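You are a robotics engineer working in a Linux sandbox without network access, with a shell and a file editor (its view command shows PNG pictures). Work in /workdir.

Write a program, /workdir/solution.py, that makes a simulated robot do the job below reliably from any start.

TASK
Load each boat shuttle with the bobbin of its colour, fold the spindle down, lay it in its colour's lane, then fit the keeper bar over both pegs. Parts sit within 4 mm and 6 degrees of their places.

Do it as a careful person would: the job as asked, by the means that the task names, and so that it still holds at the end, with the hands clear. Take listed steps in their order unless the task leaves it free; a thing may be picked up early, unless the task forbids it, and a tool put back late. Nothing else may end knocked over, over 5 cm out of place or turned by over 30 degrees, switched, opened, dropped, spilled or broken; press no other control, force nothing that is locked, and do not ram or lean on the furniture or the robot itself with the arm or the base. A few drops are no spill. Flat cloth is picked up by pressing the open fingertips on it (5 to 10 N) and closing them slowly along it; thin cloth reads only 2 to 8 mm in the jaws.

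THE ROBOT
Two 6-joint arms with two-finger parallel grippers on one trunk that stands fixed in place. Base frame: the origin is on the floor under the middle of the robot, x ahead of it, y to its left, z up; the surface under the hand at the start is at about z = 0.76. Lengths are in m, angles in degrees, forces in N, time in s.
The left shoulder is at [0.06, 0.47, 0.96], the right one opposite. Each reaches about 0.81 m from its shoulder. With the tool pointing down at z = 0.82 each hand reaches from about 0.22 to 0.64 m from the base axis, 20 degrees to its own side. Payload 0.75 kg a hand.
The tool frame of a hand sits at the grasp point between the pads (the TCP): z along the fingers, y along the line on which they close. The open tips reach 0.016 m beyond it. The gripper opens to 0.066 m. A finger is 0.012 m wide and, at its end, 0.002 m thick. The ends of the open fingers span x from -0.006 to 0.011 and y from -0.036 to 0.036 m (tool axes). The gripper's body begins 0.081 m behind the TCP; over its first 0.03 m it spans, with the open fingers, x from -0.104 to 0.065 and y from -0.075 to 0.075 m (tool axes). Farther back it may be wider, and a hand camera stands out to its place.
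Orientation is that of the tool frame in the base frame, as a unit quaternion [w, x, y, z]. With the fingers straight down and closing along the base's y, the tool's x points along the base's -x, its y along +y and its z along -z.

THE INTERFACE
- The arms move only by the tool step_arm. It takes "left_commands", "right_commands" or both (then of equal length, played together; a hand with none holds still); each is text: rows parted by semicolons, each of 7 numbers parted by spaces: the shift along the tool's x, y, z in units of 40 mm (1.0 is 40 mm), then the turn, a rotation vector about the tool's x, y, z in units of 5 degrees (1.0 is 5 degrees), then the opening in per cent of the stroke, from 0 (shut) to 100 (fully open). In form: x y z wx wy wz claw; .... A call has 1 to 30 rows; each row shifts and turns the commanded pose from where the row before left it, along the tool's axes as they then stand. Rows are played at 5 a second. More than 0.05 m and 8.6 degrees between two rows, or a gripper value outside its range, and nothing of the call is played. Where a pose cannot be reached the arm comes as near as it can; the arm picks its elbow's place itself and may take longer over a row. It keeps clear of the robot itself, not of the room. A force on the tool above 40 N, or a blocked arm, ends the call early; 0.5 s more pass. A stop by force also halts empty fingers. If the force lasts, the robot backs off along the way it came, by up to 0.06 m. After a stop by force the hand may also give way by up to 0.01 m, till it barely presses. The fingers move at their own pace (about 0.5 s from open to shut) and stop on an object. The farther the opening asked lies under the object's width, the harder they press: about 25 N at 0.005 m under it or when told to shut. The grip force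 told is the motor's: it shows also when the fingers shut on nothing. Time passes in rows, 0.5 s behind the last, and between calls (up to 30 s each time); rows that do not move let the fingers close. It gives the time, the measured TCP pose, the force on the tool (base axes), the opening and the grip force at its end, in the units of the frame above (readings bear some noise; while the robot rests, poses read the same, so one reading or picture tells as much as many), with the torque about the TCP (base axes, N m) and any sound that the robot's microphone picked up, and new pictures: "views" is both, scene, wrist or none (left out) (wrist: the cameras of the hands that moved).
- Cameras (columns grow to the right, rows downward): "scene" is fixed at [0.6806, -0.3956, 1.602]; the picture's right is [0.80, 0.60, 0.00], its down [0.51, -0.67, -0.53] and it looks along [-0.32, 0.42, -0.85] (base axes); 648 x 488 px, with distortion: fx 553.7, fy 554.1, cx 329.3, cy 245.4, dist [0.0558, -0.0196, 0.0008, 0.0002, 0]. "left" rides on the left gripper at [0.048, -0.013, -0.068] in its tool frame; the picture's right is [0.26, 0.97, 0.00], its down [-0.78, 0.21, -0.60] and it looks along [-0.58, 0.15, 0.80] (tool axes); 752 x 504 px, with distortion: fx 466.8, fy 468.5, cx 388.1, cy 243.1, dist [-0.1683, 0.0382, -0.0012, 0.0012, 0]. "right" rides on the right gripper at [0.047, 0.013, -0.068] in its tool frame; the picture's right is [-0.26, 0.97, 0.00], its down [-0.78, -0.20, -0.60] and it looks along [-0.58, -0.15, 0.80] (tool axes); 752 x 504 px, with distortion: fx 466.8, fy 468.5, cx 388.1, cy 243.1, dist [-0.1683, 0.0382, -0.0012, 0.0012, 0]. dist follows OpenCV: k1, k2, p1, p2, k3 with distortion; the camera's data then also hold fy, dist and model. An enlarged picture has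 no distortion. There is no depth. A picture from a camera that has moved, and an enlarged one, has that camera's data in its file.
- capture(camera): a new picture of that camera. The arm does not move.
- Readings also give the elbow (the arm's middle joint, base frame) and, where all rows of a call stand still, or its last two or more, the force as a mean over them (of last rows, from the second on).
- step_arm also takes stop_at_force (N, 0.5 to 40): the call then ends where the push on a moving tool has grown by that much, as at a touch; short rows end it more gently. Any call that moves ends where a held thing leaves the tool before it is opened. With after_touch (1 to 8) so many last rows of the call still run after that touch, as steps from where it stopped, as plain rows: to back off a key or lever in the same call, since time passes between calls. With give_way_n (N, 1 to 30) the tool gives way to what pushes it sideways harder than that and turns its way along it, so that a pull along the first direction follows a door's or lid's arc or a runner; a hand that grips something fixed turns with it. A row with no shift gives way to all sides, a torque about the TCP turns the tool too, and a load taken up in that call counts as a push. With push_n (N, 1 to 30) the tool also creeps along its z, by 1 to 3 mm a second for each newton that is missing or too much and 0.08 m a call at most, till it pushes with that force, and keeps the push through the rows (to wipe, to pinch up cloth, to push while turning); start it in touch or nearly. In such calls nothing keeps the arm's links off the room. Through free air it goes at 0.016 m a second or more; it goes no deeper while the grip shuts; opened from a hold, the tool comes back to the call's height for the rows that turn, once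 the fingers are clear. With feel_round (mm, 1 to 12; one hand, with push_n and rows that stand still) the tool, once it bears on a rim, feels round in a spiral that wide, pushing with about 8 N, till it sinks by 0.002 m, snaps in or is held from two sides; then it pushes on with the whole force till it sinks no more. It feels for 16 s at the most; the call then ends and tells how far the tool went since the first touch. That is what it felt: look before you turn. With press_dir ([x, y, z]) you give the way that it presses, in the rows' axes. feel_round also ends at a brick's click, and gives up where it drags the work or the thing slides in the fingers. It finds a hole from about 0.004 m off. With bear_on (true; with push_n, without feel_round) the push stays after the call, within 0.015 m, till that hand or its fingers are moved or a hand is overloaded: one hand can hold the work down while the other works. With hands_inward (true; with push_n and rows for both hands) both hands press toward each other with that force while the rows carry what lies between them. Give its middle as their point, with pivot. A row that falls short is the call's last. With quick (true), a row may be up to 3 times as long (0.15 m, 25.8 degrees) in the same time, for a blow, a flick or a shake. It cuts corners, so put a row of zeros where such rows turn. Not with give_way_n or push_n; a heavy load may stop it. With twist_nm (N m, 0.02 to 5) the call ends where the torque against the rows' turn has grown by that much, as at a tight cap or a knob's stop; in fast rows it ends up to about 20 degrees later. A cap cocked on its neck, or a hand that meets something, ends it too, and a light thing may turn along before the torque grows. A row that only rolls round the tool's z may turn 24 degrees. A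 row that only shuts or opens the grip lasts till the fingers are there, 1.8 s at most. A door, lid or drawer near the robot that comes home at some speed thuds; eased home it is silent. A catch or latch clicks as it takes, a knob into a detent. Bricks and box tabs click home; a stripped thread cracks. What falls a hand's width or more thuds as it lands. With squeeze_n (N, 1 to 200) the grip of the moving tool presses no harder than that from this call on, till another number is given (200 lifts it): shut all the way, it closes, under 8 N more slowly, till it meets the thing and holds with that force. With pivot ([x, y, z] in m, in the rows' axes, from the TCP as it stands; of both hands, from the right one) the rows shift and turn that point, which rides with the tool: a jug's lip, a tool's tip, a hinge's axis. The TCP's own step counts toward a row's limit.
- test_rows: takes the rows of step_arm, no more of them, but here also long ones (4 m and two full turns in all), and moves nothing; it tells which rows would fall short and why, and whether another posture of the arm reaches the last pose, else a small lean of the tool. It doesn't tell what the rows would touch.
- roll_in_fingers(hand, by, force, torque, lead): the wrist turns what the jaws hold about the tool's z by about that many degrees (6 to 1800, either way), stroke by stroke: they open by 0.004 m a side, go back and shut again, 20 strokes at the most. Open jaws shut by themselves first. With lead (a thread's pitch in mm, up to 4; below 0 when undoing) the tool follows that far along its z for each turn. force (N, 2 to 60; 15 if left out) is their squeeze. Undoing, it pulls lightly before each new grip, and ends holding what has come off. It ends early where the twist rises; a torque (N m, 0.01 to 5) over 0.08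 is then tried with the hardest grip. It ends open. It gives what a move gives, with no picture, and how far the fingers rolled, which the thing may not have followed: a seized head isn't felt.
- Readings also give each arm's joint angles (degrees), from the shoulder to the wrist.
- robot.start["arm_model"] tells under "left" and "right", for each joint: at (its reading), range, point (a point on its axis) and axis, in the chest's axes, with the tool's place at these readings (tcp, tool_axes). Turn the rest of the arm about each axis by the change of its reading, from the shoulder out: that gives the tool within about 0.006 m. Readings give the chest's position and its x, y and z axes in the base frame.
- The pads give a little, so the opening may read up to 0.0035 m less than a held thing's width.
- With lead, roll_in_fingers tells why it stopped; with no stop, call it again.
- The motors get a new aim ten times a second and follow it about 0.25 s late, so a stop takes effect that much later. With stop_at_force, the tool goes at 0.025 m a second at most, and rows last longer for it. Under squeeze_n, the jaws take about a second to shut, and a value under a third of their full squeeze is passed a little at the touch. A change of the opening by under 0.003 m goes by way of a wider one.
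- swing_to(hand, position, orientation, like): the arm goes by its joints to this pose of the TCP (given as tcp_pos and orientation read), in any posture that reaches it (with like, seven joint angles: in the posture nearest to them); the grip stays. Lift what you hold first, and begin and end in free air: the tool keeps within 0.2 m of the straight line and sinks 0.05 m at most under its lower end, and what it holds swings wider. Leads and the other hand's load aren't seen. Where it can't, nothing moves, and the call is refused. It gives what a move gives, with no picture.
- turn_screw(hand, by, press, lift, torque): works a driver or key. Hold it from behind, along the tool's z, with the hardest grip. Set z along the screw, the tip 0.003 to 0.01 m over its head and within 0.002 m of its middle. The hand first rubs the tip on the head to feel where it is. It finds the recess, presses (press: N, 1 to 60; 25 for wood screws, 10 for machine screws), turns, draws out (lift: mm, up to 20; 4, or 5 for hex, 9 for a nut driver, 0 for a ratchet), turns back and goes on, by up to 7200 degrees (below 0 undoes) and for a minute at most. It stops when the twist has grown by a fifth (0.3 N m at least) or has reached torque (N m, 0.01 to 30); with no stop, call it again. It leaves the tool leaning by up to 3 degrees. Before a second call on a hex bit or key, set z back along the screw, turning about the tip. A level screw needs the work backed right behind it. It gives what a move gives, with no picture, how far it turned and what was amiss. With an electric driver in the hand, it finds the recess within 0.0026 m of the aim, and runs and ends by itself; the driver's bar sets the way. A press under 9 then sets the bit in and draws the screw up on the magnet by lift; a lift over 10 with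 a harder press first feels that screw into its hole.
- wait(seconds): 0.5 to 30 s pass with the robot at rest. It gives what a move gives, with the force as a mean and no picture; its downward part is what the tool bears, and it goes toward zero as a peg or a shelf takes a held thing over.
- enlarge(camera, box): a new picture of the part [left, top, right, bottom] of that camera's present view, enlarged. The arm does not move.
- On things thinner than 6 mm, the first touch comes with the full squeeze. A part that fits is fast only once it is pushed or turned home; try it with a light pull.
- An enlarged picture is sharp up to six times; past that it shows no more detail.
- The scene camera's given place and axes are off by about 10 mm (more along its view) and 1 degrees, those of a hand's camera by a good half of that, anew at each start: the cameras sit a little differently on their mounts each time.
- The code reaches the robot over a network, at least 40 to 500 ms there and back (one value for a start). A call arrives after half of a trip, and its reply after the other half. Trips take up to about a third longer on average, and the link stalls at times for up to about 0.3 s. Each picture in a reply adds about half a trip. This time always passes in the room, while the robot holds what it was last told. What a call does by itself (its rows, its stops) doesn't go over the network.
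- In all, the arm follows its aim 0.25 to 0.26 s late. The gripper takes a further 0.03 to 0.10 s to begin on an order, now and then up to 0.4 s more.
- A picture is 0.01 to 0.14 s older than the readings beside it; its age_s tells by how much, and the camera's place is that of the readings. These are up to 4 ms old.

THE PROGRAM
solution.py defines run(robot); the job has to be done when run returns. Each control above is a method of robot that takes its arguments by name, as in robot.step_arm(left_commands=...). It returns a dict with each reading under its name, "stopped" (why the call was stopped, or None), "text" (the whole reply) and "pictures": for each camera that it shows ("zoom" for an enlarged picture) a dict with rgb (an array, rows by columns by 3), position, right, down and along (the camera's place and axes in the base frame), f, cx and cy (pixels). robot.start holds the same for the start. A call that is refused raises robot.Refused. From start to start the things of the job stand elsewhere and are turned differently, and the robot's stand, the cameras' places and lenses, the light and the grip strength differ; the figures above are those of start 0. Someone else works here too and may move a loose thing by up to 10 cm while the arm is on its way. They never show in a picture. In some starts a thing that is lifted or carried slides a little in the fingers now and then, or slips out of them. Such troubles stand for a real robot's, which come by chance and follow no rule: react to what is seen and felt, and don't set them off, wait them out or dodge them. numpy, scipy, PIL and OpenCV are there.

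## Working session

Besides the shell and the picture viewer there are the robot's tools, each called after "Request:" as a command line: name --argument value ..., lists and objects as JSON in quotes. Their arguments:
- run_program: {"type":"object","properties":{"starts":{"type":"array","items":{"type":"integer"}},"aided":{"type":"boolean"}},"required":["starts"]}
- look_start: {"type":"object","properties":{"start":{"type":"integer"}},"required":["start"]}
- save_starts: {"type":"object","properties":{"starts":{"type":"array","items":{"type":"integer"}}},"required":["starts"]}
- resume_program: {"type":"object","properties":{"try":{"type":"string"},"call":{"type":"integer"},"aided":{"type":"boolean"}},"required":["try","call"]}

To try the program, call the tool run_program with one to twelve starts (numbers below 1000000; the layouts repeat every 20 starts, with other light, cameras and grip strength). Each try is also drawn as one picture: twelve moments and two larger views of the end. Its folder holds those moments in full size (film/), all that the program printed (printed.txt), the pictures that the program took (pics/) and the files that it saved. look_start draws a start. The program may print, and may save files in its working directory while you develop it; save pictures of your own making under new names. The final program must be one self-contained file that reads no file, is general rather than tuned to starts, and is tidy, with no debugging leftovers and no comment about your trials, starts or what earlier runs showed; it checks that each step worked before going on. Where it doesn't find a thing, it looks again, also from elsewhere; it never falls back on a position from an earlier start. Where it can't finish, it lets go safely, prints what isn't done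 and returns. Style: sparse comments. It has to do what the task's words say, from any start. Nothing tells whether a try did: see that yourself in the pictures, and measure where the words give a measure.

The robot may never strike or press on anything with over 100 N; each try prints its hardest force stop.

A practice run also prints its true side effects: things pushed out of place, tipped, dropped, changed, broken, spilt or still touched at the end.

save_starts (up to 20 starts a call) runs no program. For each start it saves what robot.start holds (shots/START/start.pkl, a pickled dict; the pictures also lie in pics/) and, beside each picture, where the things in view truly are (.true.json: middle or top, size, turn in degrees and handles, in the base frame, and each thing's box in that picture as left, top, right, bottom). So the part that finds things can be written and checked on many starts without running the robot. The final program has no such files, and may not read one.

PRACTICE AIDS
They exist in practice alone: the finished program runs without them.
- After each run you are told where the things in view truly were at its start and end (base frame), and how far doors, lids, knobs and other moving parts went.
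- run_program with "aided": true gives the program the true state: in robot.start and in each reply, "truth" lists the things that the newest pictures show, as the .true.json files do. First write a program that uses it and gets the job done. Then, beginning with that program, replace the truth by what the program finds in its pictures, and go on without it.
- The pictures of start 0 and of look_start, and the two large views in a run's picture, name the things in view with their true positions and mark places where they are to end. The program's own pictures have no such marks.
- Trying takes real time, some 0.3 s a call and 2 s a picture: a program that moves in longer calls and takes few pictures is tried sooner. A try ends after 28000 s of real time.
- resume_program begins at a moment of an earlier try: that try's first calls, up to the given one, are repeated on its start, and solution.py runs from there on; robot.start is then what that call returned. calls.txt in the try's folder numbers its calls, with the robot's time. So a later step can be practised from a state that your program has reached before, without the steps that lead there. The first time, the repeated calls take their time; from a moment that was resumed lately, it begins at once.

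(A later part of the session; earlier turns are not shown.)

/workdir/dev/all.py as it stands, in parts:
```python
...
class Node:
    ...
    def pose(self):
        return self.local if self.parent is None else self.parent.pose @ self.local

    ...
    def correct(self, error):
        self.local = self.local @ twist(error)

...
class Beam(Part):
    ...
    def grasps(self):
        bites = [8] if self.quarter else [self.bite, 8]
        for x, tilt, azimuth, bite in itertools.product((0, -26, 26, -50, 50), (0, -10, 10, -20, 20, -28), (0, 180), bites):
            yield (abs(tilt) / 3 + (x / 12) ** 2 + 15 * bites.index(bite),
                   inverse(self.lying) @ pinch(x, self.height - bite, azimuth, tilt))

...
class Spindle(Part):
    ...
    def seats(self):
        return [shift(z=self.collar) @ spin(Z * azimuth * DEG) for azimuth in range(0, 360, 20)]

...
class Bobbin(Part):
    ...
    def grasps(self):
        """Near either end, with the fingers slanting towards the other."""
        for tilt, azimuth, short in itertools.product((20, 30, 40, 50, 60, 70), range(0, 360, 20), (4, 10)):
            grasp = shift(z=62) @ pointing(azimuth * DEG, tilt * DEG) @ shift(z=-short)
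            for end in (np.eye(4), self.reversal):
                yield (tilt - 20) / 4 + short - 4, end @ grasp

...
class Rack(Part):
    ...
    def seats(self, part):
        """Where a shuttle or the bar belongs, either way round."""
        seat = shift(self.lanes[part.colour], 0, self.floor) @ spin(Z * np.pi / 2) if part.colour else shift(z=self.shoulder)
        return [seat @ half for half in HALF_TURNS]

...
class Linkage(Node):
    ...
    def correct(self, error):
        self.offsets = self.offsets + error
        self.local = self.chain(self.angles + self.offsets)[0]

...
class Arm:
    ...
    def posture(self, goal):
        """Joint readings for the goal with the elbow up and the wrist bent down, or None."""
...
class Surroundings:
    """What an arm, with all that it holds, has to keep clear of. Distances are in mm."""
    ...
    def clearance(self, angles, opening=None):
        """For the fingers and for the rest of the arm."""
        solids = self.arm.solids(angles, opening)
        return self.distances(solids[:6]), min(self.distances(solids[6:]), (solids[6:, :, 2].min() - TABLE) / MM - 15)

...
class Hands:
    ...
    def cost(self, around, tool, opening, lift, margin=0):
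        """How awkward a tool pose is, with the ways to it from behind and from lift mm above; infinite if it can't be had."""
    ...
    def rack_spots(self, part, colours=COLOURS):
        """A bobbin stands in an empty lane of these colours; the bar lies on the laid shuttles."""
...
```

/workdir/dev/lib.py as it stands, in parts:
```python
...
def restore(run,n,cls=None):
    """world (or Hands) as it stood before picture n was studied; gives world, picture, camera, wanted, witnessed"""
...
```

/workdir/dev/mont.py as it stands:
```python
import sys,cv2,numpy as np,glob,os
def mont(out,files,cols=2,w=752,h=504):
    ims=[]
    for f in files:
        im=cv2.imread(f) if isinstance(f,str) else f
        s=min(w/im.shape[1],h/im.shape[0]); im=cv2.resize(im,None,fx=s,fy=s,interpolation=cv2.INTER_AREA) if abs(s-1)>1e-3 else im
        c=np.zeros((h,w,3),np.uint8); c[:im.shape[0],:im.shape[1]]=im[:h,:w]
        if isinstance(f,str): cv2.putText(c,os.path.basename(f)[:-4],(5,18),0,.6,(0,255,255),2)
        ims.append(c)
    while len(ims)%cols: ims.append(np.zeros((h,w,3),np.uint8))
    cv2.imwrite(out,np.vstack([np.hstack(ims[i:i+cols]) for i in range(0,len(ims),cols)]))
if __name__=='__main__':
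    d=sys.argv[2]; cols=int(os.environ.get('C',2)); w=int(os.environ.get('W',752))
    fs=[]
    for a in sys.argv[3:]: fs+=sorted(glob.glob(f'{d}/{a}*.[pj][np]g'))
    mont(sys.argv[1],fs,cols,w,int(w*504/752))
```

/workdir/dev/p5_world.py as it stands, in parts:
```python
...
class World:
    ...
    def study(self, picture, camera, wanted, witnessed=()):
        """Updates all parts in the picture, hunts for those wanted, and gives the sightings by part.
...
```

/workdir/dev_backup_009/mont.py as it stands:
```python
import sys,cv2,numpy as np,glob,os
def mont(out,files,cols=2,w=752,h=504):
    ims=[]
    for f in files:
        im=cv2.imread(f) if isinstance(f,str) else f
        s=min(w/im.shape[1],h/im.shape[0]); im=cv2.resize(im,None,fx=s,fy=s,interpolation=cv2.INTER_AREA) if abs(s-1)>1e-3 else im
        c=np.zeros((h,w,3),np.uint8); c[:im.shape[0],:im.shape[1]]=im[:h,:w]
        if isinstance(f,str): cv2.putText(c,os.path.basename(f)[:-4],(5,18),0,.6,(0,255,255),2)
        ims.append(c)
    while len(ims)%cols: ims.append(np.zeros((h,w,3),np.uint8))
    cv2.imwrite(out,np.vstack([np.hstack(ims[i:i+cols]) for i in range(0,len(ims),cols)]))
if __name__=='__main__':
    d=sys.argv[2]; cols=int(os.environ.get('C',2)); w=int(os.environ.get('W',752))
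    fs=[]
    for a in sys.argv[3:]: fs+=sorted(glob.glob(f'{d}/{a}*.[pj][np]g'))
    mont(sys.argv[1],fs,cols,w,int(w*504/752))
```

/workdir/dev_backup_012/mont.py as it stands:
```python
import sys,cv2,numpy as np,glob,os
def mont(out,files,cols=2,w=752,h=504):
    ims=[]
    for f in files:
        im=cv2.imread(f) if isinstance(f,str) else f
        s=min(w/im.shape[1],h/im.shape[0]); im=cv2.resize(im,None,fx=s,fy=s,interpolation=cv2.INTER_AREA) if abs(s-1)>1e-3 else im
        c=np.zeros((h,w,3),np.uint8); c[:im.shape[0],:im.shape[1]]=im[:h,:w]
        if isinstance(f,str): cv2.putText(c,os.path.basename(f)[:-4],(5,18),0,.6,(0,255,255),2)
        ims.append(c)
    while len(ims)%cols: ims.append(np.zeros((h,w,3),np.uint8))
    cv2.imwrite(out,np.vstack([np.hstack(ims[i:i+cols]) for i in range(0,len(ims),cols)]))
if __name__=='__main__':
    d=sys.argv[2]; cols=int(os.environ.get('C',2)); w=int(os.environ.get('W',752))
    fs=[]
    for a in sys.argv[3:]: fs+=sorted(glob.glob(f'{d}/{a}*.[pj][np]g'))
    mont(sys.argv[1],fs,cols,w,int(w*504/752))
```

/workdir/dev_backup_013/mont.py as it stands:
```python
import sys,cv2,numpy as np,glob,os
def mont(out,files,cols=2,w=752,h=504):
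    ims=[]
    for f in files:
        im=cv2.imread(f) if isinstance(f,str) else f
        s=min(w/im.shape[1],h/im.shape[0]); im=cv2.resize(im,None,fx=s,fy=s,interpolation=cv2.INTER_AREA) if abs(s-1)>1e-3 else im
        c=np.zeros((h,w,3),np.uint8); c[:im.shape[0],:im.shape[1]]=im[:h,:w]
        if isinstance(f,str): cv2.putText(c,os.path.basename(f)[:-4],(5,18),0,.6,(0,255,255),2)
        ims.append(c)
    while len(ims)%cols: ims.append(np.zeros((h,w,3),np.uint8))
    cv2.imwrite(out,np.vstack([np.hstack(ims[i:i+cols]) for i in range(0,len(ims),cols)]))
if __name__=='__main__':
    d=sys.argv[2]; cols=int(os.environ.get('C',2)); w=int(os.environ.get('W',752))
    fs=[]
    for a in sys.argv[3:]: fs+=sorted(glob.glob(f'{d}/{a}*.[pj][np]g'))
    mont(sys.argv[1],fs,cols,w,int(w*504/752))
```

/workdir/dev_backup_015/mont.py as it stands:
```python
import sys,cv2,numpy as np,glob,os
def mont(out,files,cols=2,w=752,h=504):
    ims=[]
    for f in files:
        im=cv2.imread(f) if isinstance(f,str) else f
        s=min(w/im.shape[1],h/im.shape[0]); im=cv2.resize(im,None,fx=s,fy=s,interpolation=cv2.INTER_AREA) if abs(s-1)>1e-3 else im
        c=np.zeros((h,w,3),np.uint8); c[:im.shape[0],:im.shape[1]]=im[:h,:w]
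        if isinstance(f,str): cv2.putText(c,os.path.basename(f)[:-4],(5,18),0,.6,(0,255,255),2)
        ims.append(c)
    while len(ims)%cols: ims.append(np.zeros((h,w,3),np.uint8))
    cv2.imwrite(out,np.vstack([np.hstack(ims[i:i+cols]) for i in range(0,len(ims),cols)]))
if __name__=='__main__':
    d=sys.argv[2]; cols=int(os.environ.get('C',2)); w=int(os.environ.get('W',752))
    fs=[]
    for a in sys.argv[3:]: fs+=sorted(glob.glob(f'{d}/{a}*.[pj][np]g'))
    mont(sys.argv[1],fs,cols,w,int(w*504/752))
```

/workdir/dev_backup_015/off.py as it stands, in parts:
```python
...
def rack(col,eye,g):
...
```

Request:
run_program --starts '[41,43,50,51,52,53,54,55,56,58]' --aided true

```text
start 41: the program ran to its end; ended at 614 s after 327 calls; force stops 0; side effects: none; picture: runs/016_start41/film.png
truly, at the start (base frame, m): shuttle rack middle [0.434, 0.131, 0.791], turned 175.0 degrees; purple boat shuttle middle [0.375, 0.341, 0.773], turned -176.0 degrees; purple weft bobbin middle [0.476, -0.106, 0.814], turned -98.0 degrees; yellow boat shuttle middle [0.385, 0.409, 0.773], turned -176.0 degrees; yellow weft bobbin middle [0.357, -0.091, 0.814], turned -98.0 degrees; teal boat shuttle middle [0.408, 0.28, 0.773], turned 180.0 degrees; teal weft bobbin middle [0.416, -0.099, 0.814], turned -98.0 degrees; keeper bar middle [0.389, -0.205, 0.767], turned 20.0 degrees; teal shuttle spindle middle [0.46, 0.28, 0.805], turned to 90.0 degrees (shut 0.0, open 90.0); purple shuttle spindle middle [0.426, 0.345, 0.805], turned to 90.0 degrees (shut 0.0, open 90.0); yellow shuttle spindle middle [0.437, 0.412, 0.805], turned to 90.0 degrees (shut 0.0, open 90.0); yarn scale tare button middle [0.594, 0.205, 0.781], slid to -0.0 (shut 0.0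, open 0.002); peg board middle [0.416, -0.099, 0.778], turned -98.0 degrees; yarn scale middle [0.68, 0.26, 0.771], turned -90.0 degrees
truly, at the end (base frame, m): shuttle rack middle [0.432, 0.133, 0.791], turned 176.0 degrees; purple boat shuttle middle [0.488, 0.127, 0.785], turned 86.0 degrees; purple weft bobbin middle [0.489, 0.129, 0.787], turned -4.0 degrees; yellow boat shuttle middle [0.431, 0.135, 0.784], turned 85.0 degrees; yellow weft bobbin middle [0.432, 0.137, 0.786], turned 175.0 degrees; teal boat shuttle middle [0.377, 0.137, 0.784], turned 86.0 degrees; teal weft bobbin middle [0.377, 0.139, 0.786], turned -5.0 degrees; keeper bar middle [0.431, 0.133, 0.807], turned 175.0 degrees; taut yarn hank middle [0.626, -0.55, 0.813], turned -90.0 degrees; teal shuttle spindle middle [0.375, 0.114, 0.787], turned to -0.0 degrees (shut 0.0, open 90.0)
truly, parts that move: teal shuttle spindle turns from 0 (shut) to 90 (open) degrees: 90 at the start, -0 to 90 on the way, -0 at the end; purple shuttle spindle turns from 0 (shut) to 90 (open) degrees: 90 at the start, -0 to 90 on the way, -0 at the end; yellow shuttle spindle turns from 0 (shut) to 90 (open) degrees: 90 at the start, -0 to 90 on the way, -0 at the end; yarn scale tare button slides from 0 (shut) to 2 (open) mm: -0 at the start, -0 to -0 on the way, -0 at the end
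Setback: the left arm stopped: stopped in row 1 (left hand): the held thing left the tool; the commanded pose is now the measured one
Setback: the bar slipped out of the fingers
All three shuttles are loaded and laid, and the bar is fitted.

start 43: the program ran to its end; ended at 749 s after 333 calls; force stops 0; side effects: none; picture: runs/016_start43/film.png
truly, at the start (base frame, m): shuttle rack middle [0.402, 0.108, 0.789], turned 92.0 degrees; purple boat shuttle middle [0.382, 0.342, 0.773], turned 180.0 degrees; purple weft bobbin middle [0.444, -0.071, 0.814], turned -85.0 degrees; yellow boat shuttle middle [0.382, 0.43, 0.773], turned -178.0 degrees; yellow weft bobbin middle [0.325, -0.081, 0.814], turned -85.0 degrees; teal boat shuttle middle [0.396, 0.268, 0.773], turned 173.0 degrees; teal weft bobbin middle [0.385, -0.076, 0.814], turned -85.0 degrees; keeper bar middle [0.441, -0.238, 0.767], turned 129.0 degrees; peg board middle [0.385, -0.076, 0.778], turned -85.0 degrees; teal shuttle spindle middle [0.448, 0.261, 0.805], turned to 90.0 degrees (shut 0.0, open 90.0); purple shuttle spindle middle [0.434, 0.342, 0.805], turned to 90.0 degrees (shut 0.0, open 90.0); yarn scale tare button middle [0.594, 0.205, 0.781], slid to -0.0 (shut 0.0, open 0.002)
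truly, at the end (base frame, m): shuttle rack middle [0.402, 0.108, 0.789], turned 92.0 degrees; purple boat shuttle middle [0.403, 0.051, 0.783], turned -178.0 degrees; purple weft bobbin middle [0.402, 0.051, 0.785], turned 92.0 degrees; yellow boat shuttle middle [0.401, 0.107, 0.783], turned -178.0 degrees; yellow weft bobbin middle [0.397, 0.107, 0.785], turned 92.0 degrees; teal boat shuttle middle [0.399, 0.163, 0.783], turned -178.0 degrees; teal weft bobbin middle [0.397, 0.163, 0.785], turned -88.0 degrees; keeper bar middle [0.403, 0.107, 0.806], turned -88.0 degrees; taut yarn hank middle [0.626, -0.55, 0.813], turned -90.0 degrees
truly, parts that move: teal shuttle spindle turns from 0 (shut) to 90 (open) degrees: 90 at the start, 0 to 90 on the way, -0 at the end; purple shuttle spindle turns from 0 (shut) to 90 (open) degrees: 90 at the start, -0 to 90 on the way, -0 at the end; yarn scale tare button slides from 0 (shut) to 2 (open) mm: -0 at the start, -0 to -0 on the way, -0 at the end; yellow shuttle spindle turns from 0 (shut) to 90 (open) degrees: 90 at the start, -0 to 90 on the way, -0 at the end
Setback: the yellow shuttle slipped out of the fingers
All three shuttles are loaded and laid, and the bar is fitted.

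start 50: the program ran to its end; ended at 594 s after 355 calls; force stops 0; side effects: none; picture: runs/016_start50/film.png
truly, at the start (base frame, m): shuttle rack middle [0.453, 0.175, 0.789], turned -87.0 degrees; purple boat shuttle middle [0.47, 0.398, 0.773], turned -175.0 degrees; purple weft bobbin middle [0.484, -0.005, 0.814], turned -95.0 degrees; yellow boat shuttle middle [0.483, 0.48, 0.773], turned 6.0 degrees; yellow weft bobbin middle [0.364, 0.005, 0.814], turned -95.0 degrees; teal boat shuttle middle [0.458, 0.33, 0.773], turned 180.0 degrees; teal weft bobbin middle [0.424, 0.0, 0.814], turned -95.0 degrees; keeper bar middle [0.449, -0.16, 0.767], turned 28.0 degrees; peg board middle [0.424, 0.0, 0.778], turned -95.0 degrees; teal shuttle spindle middle [0.51, 0.33, 0.805], turned to 90.0 degrees (shut 0.0, open 90.0); purple shuttle spindle middle [0.522, 0.402, 0.805], turned to 90.0 degrees (shut 0.0, open 90.0); yellow shuttle spindle middle [0.431, 0.474, 0.805], turned to 90.0 degrees (shut 0.0, open 90.0); yarn scale tare button middle [0.644, 0.255, 0.781], slid to -0.0 (shut 0.0, open 0.002)
truly, at the end (base frame, m): shuttle rack middle [0.453, 0.175, 0.789], turned -87.0 degrees; purple boat shuttle middle [0.45, 0.231, 0.783], turned -176.0 degrees; purple weft bobbin middle [0.448, 0.23, 0.785], turned -87.0 degrees; yellow boat shuttle middle [0.453, 0.174, 0.783], turned 3.0 degrees; yellow weft bobbin middle [0.455, 0.174, 0.785], turned -87.0 degrees; teal boat shuttle middle [0.457, 0.12, 0.783], turned 4.0 degrees; teal weft bobbin middle [0.458, 0.12, 0.785], turned -87.0 degrees; keeper bar middle [0.453, 0.176, 0.806], turned 93.0 degrees; purple shuttle spindle middle [0.472, 0.232, 0.786], turned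 to -0.0 degrees (shut 0.0, open 90.0); yellow shuttle spindle middle [0.43, 0.173, 0.786], turned to -0.0 degrees (shut 0.0, open 90.0)
truly, parts that move: teal shuttle spindle turns from 0 (shut) to 90 (open) degrees: 90 at the start, -0 to 90 on the way, -0 at the end; purple shuttle spindle turns from 0 (shut) to 90 (open) degrees: 90 at the start, -0 to 90 on the way, -0 at the end; yellow shuttle spindle turns from 0 (shut) to 90 (open) degrees: 90 at the start, -0 to 90 on the way, -0 at the end; yarn scale tare button slides from 0 (shut) to 2 (open) mm: -0 at the start, -0 to -0 on the way, -0 at the end
Setback: the teal shuttle slipped out of the fingers
All three shuttles are loaded and laid, and the bar is fitted.

start 51: the program ran to its end; ended at 622 s after 345 calls; force stops 0; side effects: none; picture: runs/016_start51/film.png
truly, at the start (base frame, m): shuttle rack middle [0.393, 0.165, 0.789], turned -89.0 degrees; purple boat shuttle middle [0.388, 0.401, 0.773], turned 176.0 degrees; purple weft bobbin middle [0.49, -0.01, 0.814], turned -87.0 degrees; yellow boat shuttle middle [0.456, 0.477, 0.773], turned 177.0 degrees; yellow weft bobbin middle [0.371, -0.017, 0.814], turned -87.0 degrees; teal boat shuttle middle [0.421, 0.323, 0.773], turned 178.0 degrees; teal weft bobbin middle [0.431, -0.013, 0.814], turned -87.0 degrees; keeper bar middle [0.31, -0.092, 0.767], turned -95.0 degrees; teal shuttle spindle middle [0.473, 0.321, 0.805], turned to 90.0 degrees (shut 0.0, open 90.0); purple shuttle spindle middle [0.44, 0.397, 0.805], turned to 90.0 degrees (shut 0.0, open 90.0); yarn scale tare button middle [0.594, 0.255, 0.781], slid to -0.0 (shut 0.0, open 0.002); peg board middle [0.431, -0.013, 0.778], turned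 -87.0 degrees; yellow shuttle spindle middle [0.508, 0.474, 0.805], turned to 90.0 degrees (shut 0.0, open 90.0); yarn scale middle [0.68, 0.31, 0.771], turned -90.0 degrees
truly, at the end (base frame, m): shuttle rack middle [0.393, 0.164, 0.789], turned -89.0 degrees; purple boat shuttle middle [0.391, 0.22, 0.783], turned -178.0 degrees; purple weft bobbin middle [0.389, 0.22, 0.785], turned -88.0 degrees; yellow boat shuttle middle [0.392, 0.165, 0.783], turned -179.0 degrees; yellow weft bobbin middle [0.39, 0.165, 0.785], turned -89.0 degrees; teal boat shuttle middle [0.393, 0.107, 0.783], turned -179.0 degrees; teal weft bobbin middle [0.391, 0.107, 0.785], turned 91.0 degrees; keeper bar middle [0.393, 0.165, 0.806], turned -89.0 degrees; purple shuttle spindle middle [0.414, 0.221, 0.786], turned to -0.0 degrees (shut 0.0, open 90.0); yellow shuttle spindle middle [0.415, 0.165, 0.786], turned to -0.0 degrees (shut 0.0, open 90.0); taut yarn hank middle [0.626, -0.5, 0.813], turned -90.0 degrees
truly, parts that move: teal shuttle spindle turns from 0 (shut) to 90 (open) degrees: 90 at the start, -0 to 90 on the way, -0 at the end; purple shuttle spindle turns from 0 (shut) to 90 (open) degrees: 90 at the start, -0 to 90 on the way, -0 at the end; yarn scale tare button slides from 0 (shut) to 2 (open) mm: -0 at the start, -0 to -0 on the way, -0 at the end; yellow shuttle spindle turns from 0 (shut) to 90 (open) degrees: 90 at the start, -0 to 90 on the way, -0 at the end
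Setback: the teal bobbin slipped out of the fingers
Setback: the right hand finds no grasp on the teal bobbin
Setback: something lies in the purple lane
Setback: something lies in the purple lane
All three shuttles are loaded and laid, and the bar is fitted.

start 52: the program ran to its end; ended at 415 s after 226 calls; force stops 0; side effects: shuttle yellow is still touched; picture: runs/016_start52/film.png
truly, at the start (base frame, m): shuttle rack middle [0.353, 0.126, 0.789], turned -89.0 degrees; purple boat shuttle middle [0.35, 0.344, 0.773], turned 176.0 degrees; purple weft bobbin middle [0.384, -0.05, 0.814], turned -82.0 degrees; yellow boat shuttle middle [0.353, 0.419, 0.773], turned -178.0 degrees; yellow weft bobbin middle [0.265, -0.066, 0.814], turned -82.0 degrees; teal boat shuttle middle [0.351, 0.276, 0.773], turned 178.0 degrees; teal weft bobbin middle [0.325, -0.058, 0.814], turned -82.0 degrees; keeper bar middle [0.388, -0.221, 0.767], turned 118.0 degrees; teal shuttle spindle middle [0.403, 0.274, 0.805], turned to 90.0 degrees (shut 0.0, open 90.0); purple shuttle spindle middle [0.401, 0.34, 0.805], turned to 90.0 degrees (shut 0.0, open 90.0); peg board middle [0.325, -0.058, 0.778], turned -82.0 degrees; yarn scale tare button middle [0.544, 0.205, 0.781], slid to -0.0 (shut 0.0, open 0.002); yellow shuttle spindle middle [0.405, 0.421, 0.805], turned to 90.0 degrees (shut 0.0, open 90.0); yarn scale middle [0.63, 0.26, 0.771], turned -90.0 degrees
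truly, at the end (base frame, m): shuttle rack middle [0.353, 0.127, 0.789], turned -89.0 degrees; purple boat shuttle middle [0.35, 0.344, 0.773], turned 176.0 degrees; purple weft bobbin middle [0.292, 0.125, 0.812], turned -50.0 degrees; yellow boat shuttle middle [0.282, 0.464, 1.03], turned -179.0 degrees; yellow weft bobbin middle [0.28, 0.465, 1.032], turned 93.0 degrees; teal boat shuttle middle [0.354, 0.07, 0.783], turned 1.0 degrees; teal weft bobbin middle [0.356, 0.07, 0.785], turned 91.0 degrees; keeper bar middle [0.388, -0.221, 0.767], turned 118.0 degrees; yellow shuttle spindle middle [0.305, 0.465, 1.034], turned to -0.0 degrees (shut 0.0, open 90.0); purple shuttle spindle middle [0.401, 0.34, 0.805], turned to 90.0 degrees (shut 0.0, open 90.0); taut yarn hank middle [0.576, -0.55, 0.813], turned -90.0 degrees
truly, parts that move: teal shuttle spindle turns from 0 (shut) to 90 (open) degrees: 90 at the start, -0 to 90 on the way, -0 at the end; purple shuttle spindle turns from 0 (shut) to 90 (open) degrees: 90 at the start, 90 to 90 on the way, 90 at the end; yarn scale tare button slides from 0 (shut) to 2 (open) mm: -0 at the start, -0 to -0 on the way, -0 at the end; yellow shuttle spindle turns from 0 (shut) to 90 (open) degrees: 90 at the start, -0 to 90 on the way, -0 at the end
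Setback: the purple bobbin slipped out of the fingers
Setback: the left hand finds no grasp on the purple bobbin
Setback: there is no room to set the yellow shuttle down
Setback: there is no room to set the yellow shuttle down
Setback: there is no room to set the yellow shuttle down
Setback: there is no room to set the yellow shuttle down
Setback: there is no room to set the yellow shuttle down
Setback: there is no room to set the yellow shuttle down
Setback: there is no room to set the yellow shuttle down
Setback: there is no room to set the yellow shuttle down
Setback: there is no room to set the yellow shuttle down
Setback: there is no room to set the yellow shuttle down
Setback: there is no room to set the yellow shuttle down
Setback: there is no room to set the yellow shuttle down
Setback: there is no room to set the yellow shuttle down
Not done: lay the yellow shuttle in its lane; load the purple shuttle; fit the keeper bar

start 53: the program ran to its end; ended at 652 s after 322 calls; force stops 0; side effects: none; picture: runs/016_start53/film.png
truly, at the start (base frame, m): shuttle rack middle [0.395, 0.126, 0.789], turned -97.0 degrees; purple boat shuttle middle [0.373, 0.35, 0.773], turned -171.0 degrees; purple weft bobbin middle [0.468, -0.041, 0.814], turned -80.0 degrees; yellow boat shuttle middle [0.408, 0.412, 0.773], turned 180.0 degrees; yellow weft bobbin middle [0.349, -0.061, 0.814], turned -80.0 degrees; teal boat shuttle middle [0.408, 0.28, 0.773], turned 180.0 degrees; teal weft bobbin middle [0.409, -0.051, 0.814], turned -80.0 degrees; keeper bar middle [0.342, -0.217, 0.767], turned 89.0 degrees; peg board middle [0.409, -0.051, 0.778], turned -80.0 degrees; teal shuttle spindle middle [0.46, 0.28, 0.805], turned to 90.0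 degrees (shut 0.0, open 90.0); purple shuttle spindle middle [0.424, 0.358, 0.805], turned to 90.0 degrees (shut 0.0, open 90.0); yellow shuttle spindle middle [0.46, 0.412, 0.805], turned to 90.0 degrees (shut 0.0, open 90.0)
truly, at the end (base frame, m): shuttle rack middle [0.395, 0.126, 0.789], turned -97.0 degrees; purple boat shuttle middle [0.401, 0.18, 0.783], turned 173.0 degrees; purple weft bobbin middle [0.399, 0.181, 0.785], turned -97.0 degrees; yellow boat shuttle middle [0.395, 0.127, 0.783], turned 173.0 degrees; yellow weft bobbin middle [0.393, 0.127, 0.785], turned -97.0 degrees; teal boat shuttle middle [0.388, 0.071, 0.783], turned -7.0 degrees; teal weft bobbin middle [0.393, 0.07, 0.785], turned -97.0 degrees; keeper bar middle [0.394, 0.126, 0.806], turned -97.0 degrees; taut yarn hank middle [0.626, -0.55, 0.813], turned -90.0 degrees
truly, parts that move: teal shuttle spindle turns from 0 (shut) to 90 (open) degrees: 90 at the start, -0 to 90 on the way, -0 at the end; purple shuttle spindle turns from 0 (shut) to 90 (open) degrees: 90 at the start, -0 to 90 on the way, -0 at the end; yellow shuttle spindle turns from 0 (shut) to 90 (open) degrees: 90 at the start, -0 to 90 on the way, -0 at the end; yarn scale tare button slides from 0 (shut) to 2 (open) mm: -0 at the start, -0 to -0 on the way, -0 at the end
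Setback: the teal shuttle slipped out of the fingers
All three shuttles are loaded and laid, and the bar is fitted.

start 54: the program ran to its end; ended at 592 s after 314 calls; force stops 0; side effects: none; picture: runs/016_start54/film.png
truly, at the start (base frame, m): shuttle rack middle [0.39, 0.104, 0.789], turned -92.0 degrees; purple boat shuttle middle [0.411, 0.348, 0.773], turned 179.0 degrees; purple weft bobbin middle [0.45, -0.064, 0.814], turned -82.0 degrees; yellow boat shuttle middle [0.391, 0.406, 0.773], turned 178.0 degrees; yellow weft bobbin middle [0.331, -0.08, 0.814], turned -82.0 degrees; teal boat shuttle middle [0.427, 0.268, 0.773], turned -6.0 degrees; teal weft bobbin middle [0.39, -0.072, 0.814], turned -82.0 degrees; keeper bar middle [0.403, -0.21, 0.767], turned -14.0 degrees; teal shuttle spindle middle [0.375, 0.273, 0.805], turned to 90.0 degrees (shut 0.0, open 90.0); peg board middle [0.39, -0.072, 0.778], turned -82.0 degrees; purple shuttle spindle middle [0.463, 0.347, 0.805], turned to 90.0 degrees (shut 0.0, open 90.0); yarn scale tare button middle [0.594, 0.205, 0.781], slid to -0.0 (shut 0.0, open 0.002); yellow shuttle spindle middle [0.443, 0.404, 0.805], turned to 90.0 degrees (shut 0.0, open 90.0); yarn scale middle [0.68, 0.26, 0.771], turned -90.0 degrees
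truly, at the end (base frame, m): shuttle rack middle [0.39, 0.105, 0.789], turned -92.0 degrees; purple boat shuttle middle [0.39, 0.16, 0.783], turned 178.0 degrees; purple weft bobbin middle [0.388, 0.16, 0.785], turned -92.0 degrees; yellow boat shuttle middle [0.389, 0.105, 0.783], turned 178.0 degrees; yellow weft bobbin middle [0.385, 0.104, 0.785], turned 88.0 degrees; teal boat shuttle middle [0.388, 0.049, 0.783], turned -2.0 degrees; teal weft bobbin middle [0.39, 0.049, 0.785], turned -94.0 degrees; keeper bar middle [0.389, 0.105, 0.806], turned 88.0 degrees; purple shuttle spindle middle [0.413, 0.159, 0.786], turned to -0.0 degrees (shut 0.0, open 90.0); taut yarn hank middle [0.626, -0.55, 0.813], turned -90.0 degrees
truly, parts that move: teal shuttle spindle turns from 0 (shut) to 90 (open) degrees: 90 at the start, -0 to 90 on the way, -0 at the end; purple shuttle spindle turns from 0 (shut) to 90 (open) degrees: 90 at the start, -0 to 90 on the way, -0 at the end; yarn scale tare button slides from 0 (shut) to 2 (open) mm: -0 at the start, -0 to -0 on the way, -0 at the end; yellow shuttle spindle turns from 0 (shut) to 90 (open) degrees: 90 at the start, -0 to 90 on the way, -0 at the end
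Setback: the yellow shuttle slipped out of the fingers
All three shuttles are loaded and laid, and the bar is fitted.

start 55: the program ran to its end; ended at 488 s after 235 calls; force stops 0; side effects: none; picture: runs/016_start55/film.png
truly, at the start (base frame, m): shuttle rack middle [0.36, 0.077, 0.789], turned -88.0 degrees; purple boat shuttle middle [0.323, 0.3, 0.773], turned -174.0 degrees; purple weft bobbin middle [0.436, -0.082, 0.814], turned -82.0 degrees; yellow boat shuttle middle [0.386, 0.368, 0.773], turned 179.0 degrees; yellow weft bobbin middle [0.318, -0.099, 0.814], turned -82.0 degrees; teal boat shuttle middle [0.358, 0.23, 0.773], turned 180.0 degrees; teal weft bobbin middle [0.377, -0.091, 0.814], turned -82.0 degrees; keeper bar middle [0.377, -0.257, 0.767], turned -53.0 degrees; teal shuttle spindle middle [0.41, 0.23, 0.805], turned to 90.0 degrees (shut 0.0, open 90.0); purple shuttle spindle middle [0.375, 0.305, 0.805], turned to 90.0 degrees (shut 0.0, open 90.0); yarn scale tare button middle [0.544, 0.155, 0.781], slid to -0.0 (shut 0.0, open 0.002); peg board middle [0.377, -0.091, 0.778], turned -82.0 degrees; yellow shuttle spindle middle [0.438, 0.367, 0.805], turned to 90.0 degrees (shut 0.0, open 90.0); yarn scale middle [0.63, 0.21, 0.771], turned -90.0 degrees
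truly, at the end (base frame, m): shuttle rack middle [0.36, 0.077, 0.789], turned -88.0 degrees; purple boat shuttle middle [0.359, 0.132, 0.783], turned -178.0 degrees; purple weft bobbin middle [0.357, 0.132, 0.785], turned -89.0 degrees; yellow boat shuttle middle [0.386, 0.368, 0.773], turned 179.0 degrees; yellow weft bobbin middle [0.43, 0.296, 0.771], turned 147.0 degrees; teal boat shuttle middle [0.361, 0.02, 0.783], turned -178.0 degrees; teal weft bobbin middle [0.359, 0.02, 0.785], turned -88.0 degrees; keeper bar middle [0.377, -0.257, 0.767], turned -53.0 degrees; yellow shuttle spindle middle [0.438, 0.367, 0.805], turned to 90.0 degrees (shut 0.0, open 90.0); taut yarn hank middle [0.576, -0.6, 0.813], turned -90.0 degrees; purple shuttle spindle middle [0.381, 0.133, 0.786], turned to -0.0 degrees (shut 0.0, open 90.0)
truly, parts that move: teal shuttle spindle turns from 0 (shut) to 90 (open) degrees: 90 at the start, -0 to 90 on the way, -0 at the end; purple shuttle spindle turns from 0 (shut) to 90 (open) degrees: 90 at the start, -0 to 90 on the way, -0 at the end; yarn scale tare button slides from 0 (shut) to 2 (open) mm: -0 at the start, -0 to -0 on the way, -0 at the end; yellow shuttle spindle turns from 0 (shut) to 90 (open) degrees: 90 at the start, 90 to 90 on the way, 90 at the end
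Setback: the yellow bobbin slipped out of the fingers
Setback: the right hand finds no grasp on the yellow bobbin
Setback: the right hand finds no grasp on the yellow bobbin
Setback: the right hand finds no grasp on the yellow bobbin
Setback: the right hand finds no grasp on the yellow bobbin
Setback: the right hand finds no grasp on the yellow bobbin
Not done: load the yellow shuttle; fit the keeper bar

start 56: the program ran to its end; ended at 788 s after 431 calls; force stops 0; side effects: none; picture: runs/016_start56/film.png
truly, at the start (base frame, m): shuttle rack middle [0.448, 0.082, 0.789], turned -87.0 degrees; purple boat shuttle middle [0.472, 0.309, 0.773], turned -179.0 degrees; purple weft bobbin middle [0.494, -0.089, 0.814], turned -97.0 degrees; yellow boat shuttle middle [0.489, 0.378, 0.773], turned 176.0 degrees; yellow weft bobbin middle [0.374, -0.074, 0.814], turned -97.0 degrees; teal boat shuttle middle [0.425, 0.247, 0.773], turned 176.0 degrees; teal weft bobbin middle [0.434, -0.082, 0.814], turned -97.0 degrees; keeper bar middle [0.398, -0.288, 0.767], turned 117.0 degrees; teal shuttle spindle middle [0.477, 0.243, 0.805], turned to 90.0 degrees (shut 0.0, open 90.0); purple shuttle spindle middle [0.524, 0.31, 0.805], turned to 90.0 degrees (shut 0.0, open 90.0); yellow shuttle spindle middle [0.541, 0.375, 0.805], turned to 90.0 degrees (shut 0.0, open 90.0); peg board middle [0.434, -0.082, 0.778], turned -97.0 degrees; yarn scale tare button middle [0.644, 0.155, 0.781], slid to -0.0 (shut 0.0, open 0.002); yarn scale middle [0.73, 0.21, 0.771], turned -90.0 degrees
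truly, at the end (base frame, m): shuttle rack middle [0.449, 0.08, 0.789], turned -87.0 degrees; purple boat shuttle middle [0.446, 0.135, 0.783], turned -177.0 degrees; purple weft bobbin middle [0.443, 0.134, 0.785], turned -86.0 degrees; yellow boat shuttle middle [0.45, 0.079, 0.783], turned -177.0 degrees; yellow weft bobbin middle [0.448, 0.079, 0.785], turned -87.0 degrees; teal boat shuttle middle [0.451, 0.024, 0.783], turned -176.0 degrees; teal weft bobbin middle [0.447, 0.023, 0.785], turned -86.0 degrees; keeper bar middle [0.449, 0.079, 0.806], turned 94.0 degrees
truly, parts that move: teal shuttle spindle turns from 0 (shut) to 90 (open) degrees: 90 at the start, -0 to 90 on the way, -0 at the end; purple shuttle spindle turns from 0 (shut) to 90 (open) degrees: 90 at the start, -0 to 90 on the way, -0 at the end; yellow shuttle spindle turns from 0 (shut) to 90 (open) degrees: 90 at the start, -0 to 90 on the way, -0 at the end; yarn scale tare button slides from 0 (shut) to 2 (open) mm: -0 at the start, -0 to -0 on the way, -0 at the end
Setback: the teal shuttle slipped out of the fingers
Setback: the bar does not slide over the pegs
Setback: the bar cannot be brought to its place as it was held
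All three shuttles are loaded and laid, and the bar is fitted.

start 58: the program ran to its end; ended at 469 s after 274 calls; force stops 0; side effects: none; picture: runs/016_start58/film.png
truly, at the start (base frame, m): shuttle rack middle [0.399, 0.17, 0.789], turned -97.0 degrees; purple boat shuttle middle [0.413, 0.405, 0.773], turned -177.0 degrees; purple weft bobbin middle [0.471, -0.019, 0.814], turned -98.0 degrees; yellow boat shuttle middle [0.457, 0.473, 0.773], turned -3.0 degrees; yellow weft bobbin middle [0.352, -0.002, 0.814], turned -98.0 degrees; teal boat shuttle middle [0.382, 0.335, 0.773], turned 178.0 degrees; teal weft bobbin middle [0.412, -0.01, 0.814], turned -98.0 degrees; keeper bar middle [0.412, -0.115, 0.767], turned -25.0 degrees; peg board middle [0.412, -0.01, 0.778], turned -98.0 degrees; teal shuttle spindle middle [0.434, 0.333, 0.805], turned to 90.0 degrees (shut 0.0, open 90.0); purple shuttle spindle middle [0.465, 0.408, 0.805], turned to 90.0 degrees (shut 0.0, open 90.0); yellow shuttle spindle middle [0.405, 0.476, 0.805], turned to 90.0 degrees (shut 0.0, open 90.0); yarn scale tare button middle [0.594, 0.255, 0.781], slid to -0.0 (shut 0.0, open 0.002); yarn scale middle [0.68, 0.31, 0.771], turned -90.0 degrees
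truly, at the end (base frame, m): shuttle rack middle [0.399, 0.17, 0.789], turned -97.0 degrees; purple boat shuttle middle [0.404, 0.225, 0.783], turned 174.0 degrees; purple weft bobbin middle [0.402, 0.225, 0.785], turned -96.0 degrees; yellow boat shuttle middle [0.4, 0.17, 0.783], turned -7.0 degrees; yellow weft bobbin middle [0.403, 0.169, 0.785], turned 83.0 degrees; teal boat shuttle middle [0.393, 0.114, 0.783], turned 173.0 degrees; teal weft bobbin middle [0.391, 0.114, 0.785], turned -97.0 degrees; keeper bar middle [0.4, 0.17, 0.806], turned 83.0 degrees; purple shuttle spindle middle [0.427, 0.223, 0.786], turned to -0.0 degrees (shut 0.0, open 90.0); yellow shuttle spindle middle [0.378, 0.172, 0.786], turned to -0.0 degrees (shut 0.0, open 90.0); taut yarn hank middle [0.626, -0.5, 0.813], turned -90.0 degrees
truly, parts that move: teal shuttle spindle turns from 0 (shut) to 90 (open) degrees: 90 at the start, -0 to 90 on the way, -0 at the end; purple shuttle spindle turns from 0 (shut) to 90 (open) degrees: 90 at the start, -0 to 90 on the way, -0 at the end; yellow shuttle spindle turns from 0 (shut) to 90 (open) degrees: 90 at the start, -0 to 90 on the way, -0 at the end; yarn scale tare button slides from 0 (shut) to 2 (open) mm: -0 at the start, -0 to -0 on the way, -0 at the end
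All three shuttles are loaded and laid, and the bar is fitted.
```

```bash
cd /workdir; for k in 52 55 51; do echo == $k; awk '/LET GO/{f=1} f' runs/016_start$k/log.txt | grep -v -E 'settle|stage|pic|depth|fold|seat|held|laid' | cut -c1-150 | head -32; done; grep -A14 'LET GO' runs/016_start52/log.txt | cut -c1-250
```

```text
== 52
137   242 LET GO Bobbin [0.43 0.1  0.93]
141   249 SETBACK load the purple bobbin slipped out of the fingers
141   249 recover
143   252 load purple bobbin
146   260 gauged 90.54832049398692
148   260 pass_over purple bobbin
158   290   grip (0,) -> 19.4 32.6 tilt 30 q [58. 56. 47. -4. 47. 11.]
160   292 set_down right purple bobbin
166   302   grip (29,) -> 28.6 0.0 tilt 30 q [ 71.  47.  66. -11.  38.  25.]
169   309 recover
170   309 lay teal shuttle
177   329   grip (0,) -> 35.0 32.6 tilt 0 q [ 34.  18. 125.   3.  38.  33.]
193   358   grip (45,) -> 45.2 0.1 tilt 0 q [  50.   43.   75.    2.   63. -126.]
196   360 lay yellow shuttle
204   376   grip (0,) -> 34.8 32.6 tilt 0 q [  9.  14. 131.   3.  35.  12.]
206   378 set_down left yellow shuttle
206   378 SETBACK set_down there is no room to set the yellow shuttle down
206   378 recover
209   384 lay yellow shuttle
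210   384 set_down left yellow shuttle
210   384 SETBACK set_down there is no room to set the yellow shuttle down
210   384 recover
211   384 lay yellow shuttle
212   384 set_down left yellow shuttle
212   384 SETBACK set_down there is no room to set the yellow shuttle down
212   384 recover
213   384 lay yellow shuttle
214   384 set_down left yellow shuttle
214   384 SETBACK set_down there is no room to set the yellow shuttle down
214   384 recover
215   384 lay yellow shuttle
216   384 set_down left yellow shuttle
== 55
 58   137 LET GO Bobbin [0.44 0.32 0.97]
 59   139 TEXT heard: thud
 62   144 SETBACK load the yellow bobbin slipped out of the fingers
 62   144 recover
 64   149 load yellow bobbin
 67   160 gauged -0.05336048247435334
 68   160 pass_over yellow bobbin
 69   168 recover
 70   168 load teal bobbin
 73   176 gauged 0.06169542826432396
 82   192   grip (0,) -> 19.8 29.2 tilt 30 q [62. 49. 62. -8. 42. 17.]
 97   216   grip (29,) -> 28.4 0.0 tilt 30 q [ 47.  19. 112. -41.  45.  97.]
112   242 load purple bobbin
115   253 gauged 0.13410127125722798
125   271   grip (0,) -> 19.5 28.9 tilt 30 q [56. 54. 51. -3. 47.  7.]
140   297   grip (29,) -> 28.8 0.0 tilt 30 q [ 42.   9. 128. -45.  42. 104.]
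155   327 lay teal shuttle
162   339   grip (0,) -> 35.3 29.0 tilt 0 q [ 41.  23. 116.   1.  42.  40.]
177   362   grip (45,) -> 45.1 0.0 tilt 1 q [58. 47. 68.  1. 67. 60.]
180   365 lay purple shuttle
188   380   grip (0,) -> 35.0 29.4 tilt 0 q [ 35.  14. 132.   0.  35.  41.]
205   404   grip (45,) -> 45.3 0.1 tilt 3 q [ 52.  30. 100.  -2.  50.  56.]
208   406 load yellow bobbin
211   417 gauged 0.043797133735108636
212   417 pass_over yellow bobbin
213   425 recover
214   425 load yellow bobbin
217   434 gauged 90.48402955373186
218   434 pass_over yellow bobbin
219   443 recover
220   443 load yellow bobbin
223   453 gauged 90.38369528918767
== 51
 97   189 LET GO Bobbin [0.49 0.19 0.96]
 98   190 TEXT heard: thud
101   196 SETBACK load the teal bobbin slipped out of the fingers
101   196 recover
103   199 load teal bobbin
106   208 gauged 0.05675596906923536
107   208 pass_over teal bobbin
108   215 recover
109   215 load purple bobbin
112   225 gauged -0.057757128960308726
121   240   grip (0,) -> 19.2 33.3 tilt 29 q [ 48.  49.  61.   6.  42. -16.]
136   265   grip (29,) -> 28.3 0.1 tilt 32 q [  -3.   13.  123.   44.   42. -102.]
151   287 lay purple shuttle
159   300   grip (0,) -> 35.3 33.0 tilt 1 q [ 14.  16. 129.  -3.  35.  11.]
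161   302 set_down left purple shuttle
167   311   grip (45,) -> 44.9 0.0 tilt 0 q [ 12.  18. 126.  -5.  36.  15.]
168   313 SETBACK lay something lies in the purple lane
168   313 recover
171   317 lay purple shuttle
179   331   grip (0,) -> 35.2 32.6 tilt 0 q [ 12.  18. 125.  -4.  37.  13.]
181   334 set_down left purple shuttle
187   343   grip (45,) -> 45.3 0.0 tilt 0 q [ 12.  18. 125.  -4.  36.  13.]
188   344 SETBACK lay something lies in the purple lane
188   344 recover
191   348 lay yellow shuttle
199   362   grip (0,) -> 35.0 32.9 tilt 0 q [  1.  27. 109.  -4.  44.  -1.]
215   386   grip (45,) -> 44.9 0.1 tilt 1 q [44. 34. 94. -4. 53. 46.]
218   389 load teal bobbin
223   404 gauged 0.04485181867826629
233   424   grip (0,) -> 19.2 32.3 tilt 21 q [ 44.  42.  81. -18.  74. -31.]
248   449   grip (29,) -> 29.1 0.1 tilt 69 q [  -3.   43.   93.   59.   86. -135.]
263   475 lay teal shuttle
137   242 LET GO Bobbin [0.43 0.1  0.93]
140   247   pic scene push[124/124 x0 0.1mm 0.0d] MISS:pubo
141   249   pic left  hid:push MISS:pubo
141   249 SETBACK load the purple bobbin slipped out of the fingers
141   249 recover
143   252   pic scene ra[359/397 x9 1.1mm 0.1d] yesh[121/124 x7 1.0mm 0.2d] tesh[124/126 x6 1.0mm 0.1d] push[124/124 x5 0.9mm 0.1d] yebo[37/46 x1 0.4mm 0.4d] tebo[37/51 x4 0.5mm 0.1d] pubo[72/76 x0NEW 0.7mm 0.7d] ba[125/135 x5 0.5mm 0.0d]
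143   252 load purple bobbin
144   252   pic scene push[123/123 x0 0.1mm 0.1d]
146   260   pic left push[125/125 x1 0.5mm 0.4d] pusp[37/48 x25!56889!72 1.2mm 90.0d]
146   260 gauged 90.54832049398692
147   260   pic scene push[125/126 x0 0.1mm 0.0d]
148   260   pic scene pubo[89/89 x7 6.9mm 0.4d]
148   260 pass_over purple bobbin
148   260 pick right purple bobbin rack
151   280   pic scene pubo[84/84 x1 0.4mm 0.1d]
```

```bash
cd /workdir; grep -E 'gauged' -B1 runs/016_start55/log.txt | grep pic | cut -c1-150; python3 - <<'E'
import sys; sys.path.insert(0,'dev')
from mont import mont
import cv2
f=['016_start52/ov/146_left','016_start55/ov/217_left','016_start55/ov/211_left','016_start55/ov/212_scene']
mont('v/a.png',[cv2.imread(f'runs/{x}.jpg') for x in f],2,752,504)
E
```

```text
 67   160   pic left yesh[125/125 x2 0.4mm 0.2d] yesp[18/20 x0 0.2mm 0.1d]
 73   176   pic left tesh[122/122 x1 0.2mm 0.2d] tesp[21/21 x0 0.1mm 0.2d]
115   253   pic left push[125/125 x3 0.5mm 0.2d] pusp[22/22 x0 0.1mm 0.3d]
211   417   pic left yesh[125/125 x2 0.3mm 0.2d] yesp[39/48 x0 0.0mm 0.1d]
217   434   pic left yesh[125/125 x1 0.1mm 0.2d] yesp[46/48 x19!146108!65 0.9mm 90.0d]
223   453   pic left yesh[125/126 x2 0.2mm 0.2d] yesp[43/48 x8 0.7mm 0.5d]
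229   472   pic left yesh[125/126 x1 0.2mm 0.2d] yesp[45/48 x4 0.5mm 0.4d]
```

View /workdir/v/a.png

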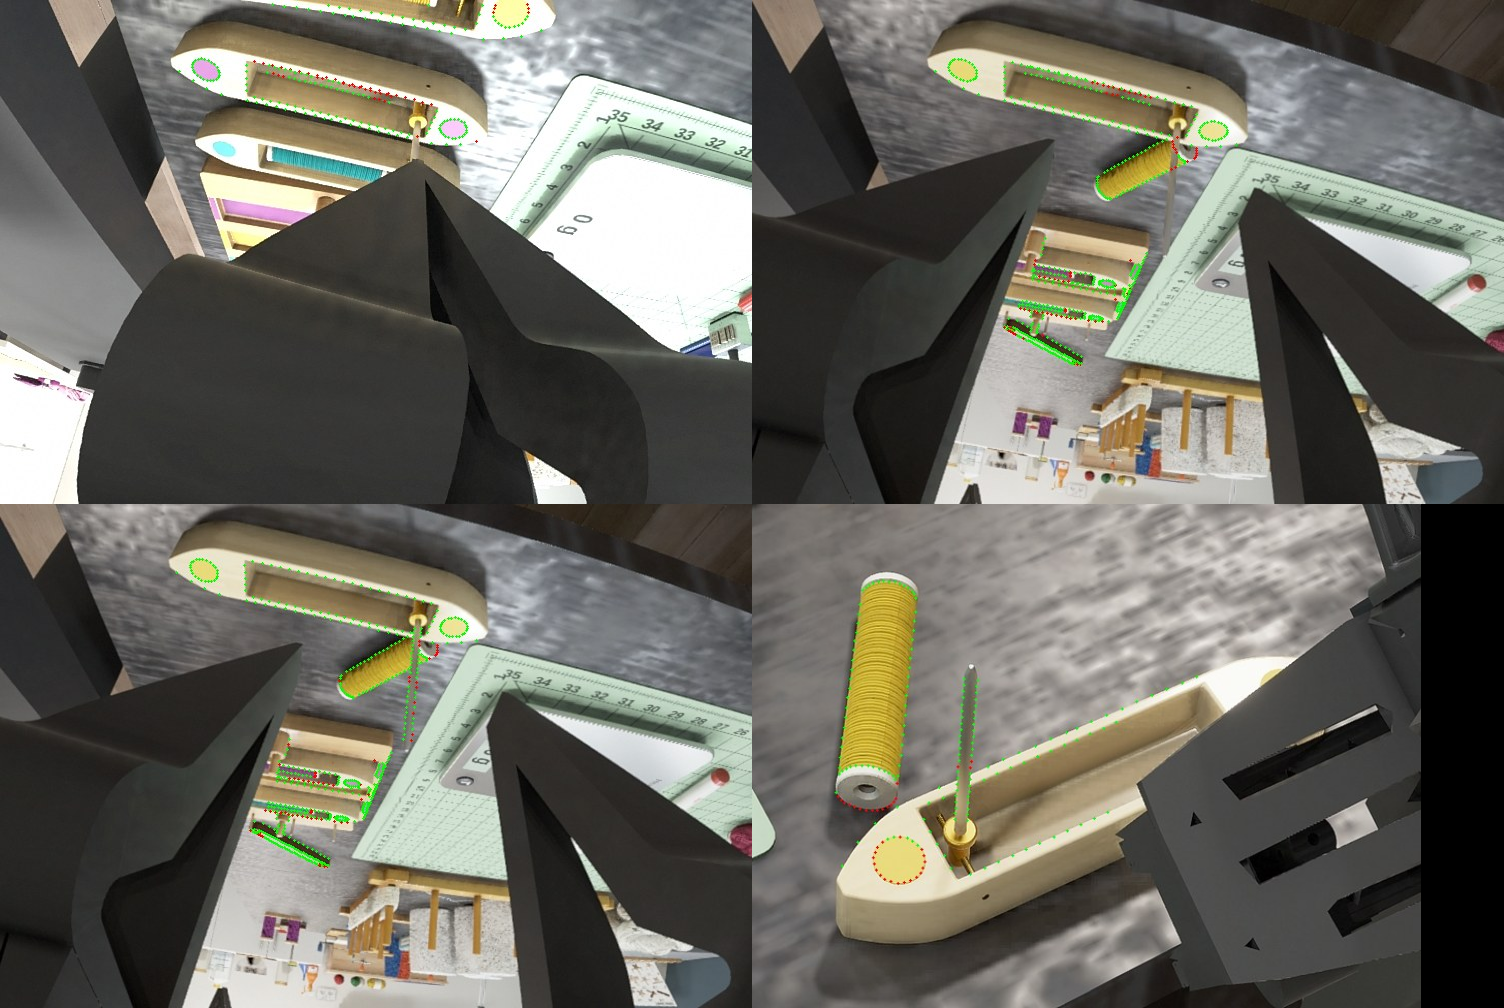

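```bash
cd /workdir; cat > dev/t16.py <<'E'
# why no grasp: t16.py RUN n part
from lib import *
run,n,what=sys.argv[1:4]; h,pic,cam,wanted,wit=restore(run,int(n),Job); w=h.world; w.study(pic,cam,wanted,wit); p=[q for q in w.parts if q.name==what][0]
print(p.pose[:3,3],p.pose[:3,2]); sp=w.spindles[p.colour]; print('spindle',sp.angle,sp.pose[:3,3])
for arm in w.arms: arm.linkage.angles=arm.posture(h.berths[arm]); arm.linkage.correct(np.zeros(6))
for arm in w.arms:
    around=Surroundings(w,arm,[p]); why=Counter(); ok=[]
    for pen,g in p.grasps():
        T=p.pose@g
        if T[2,2]>-.3: continue
        q=arm.posture(T)
        if q is None: why['ik']+=1; continue
        f,b=around.clearance(q,p.opening)
        if f<.5: why['fingers']+=1
        elif b<4: why['body']+=1
        elif np.isinf(h.cost(around,T,p.opening,50)): why['ways']+=1
        else: ok.append(g)
    print(arm.side,dict(why),len(ok))
    for g in ok[:8]:
        print('  tilt %.0f'%np.degrees(np.arccos(-(p.pose@g)[2,2])),'spindle',min(h.cost(around,sp.pose@s@g,28,95) if g[2,2]<0 else h.cost(around,sp.pose@s@p.reversal@g,28,95) for s in sp.seats()),min(h.cost(around,sp.pose@s@g,28,95) for s in sp.seats()),'rack',min([h.cost(around,w.rack.pose@s@g,28,40) for s in h.rack_spots(p)],default=None))
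E
python3 dev/t16.py 016_start55 212 'yellow bobbin'; python3 dev/t16.py 016_start55 68 'yellow bobbin';  python3 dev/t16.py 016_start51 107 'teal bobbin'
```

```text
[0.4  0.25 0.77] [0.56 0.83 0.  ]
spindle 0.04761649616755877 [0.43 0.36 0.78]
left {'fingers': 120, 'body': 5, 'ik': 18} 1
  tilt 20 spindle 3.702927523631658 inf rack inf
right {'ik': 144} 0
[0.4  0.26 0.77] [ 0.56  0.83 -0.  ]
spindle -0.05425627181555958 [0.43 0.36 0.78]
left {'fingers': 127, 'ik': 17} 0
right {'ik': 144} 0
[0.41 0.28 0.78] [ 0.14 -0.99  0.  ]
spindle 0.05515534859961429 [0.47 0.33 0.78]
left {'ik': 39, 'fingers': 105} 0
right {'ik': 144} 0
```

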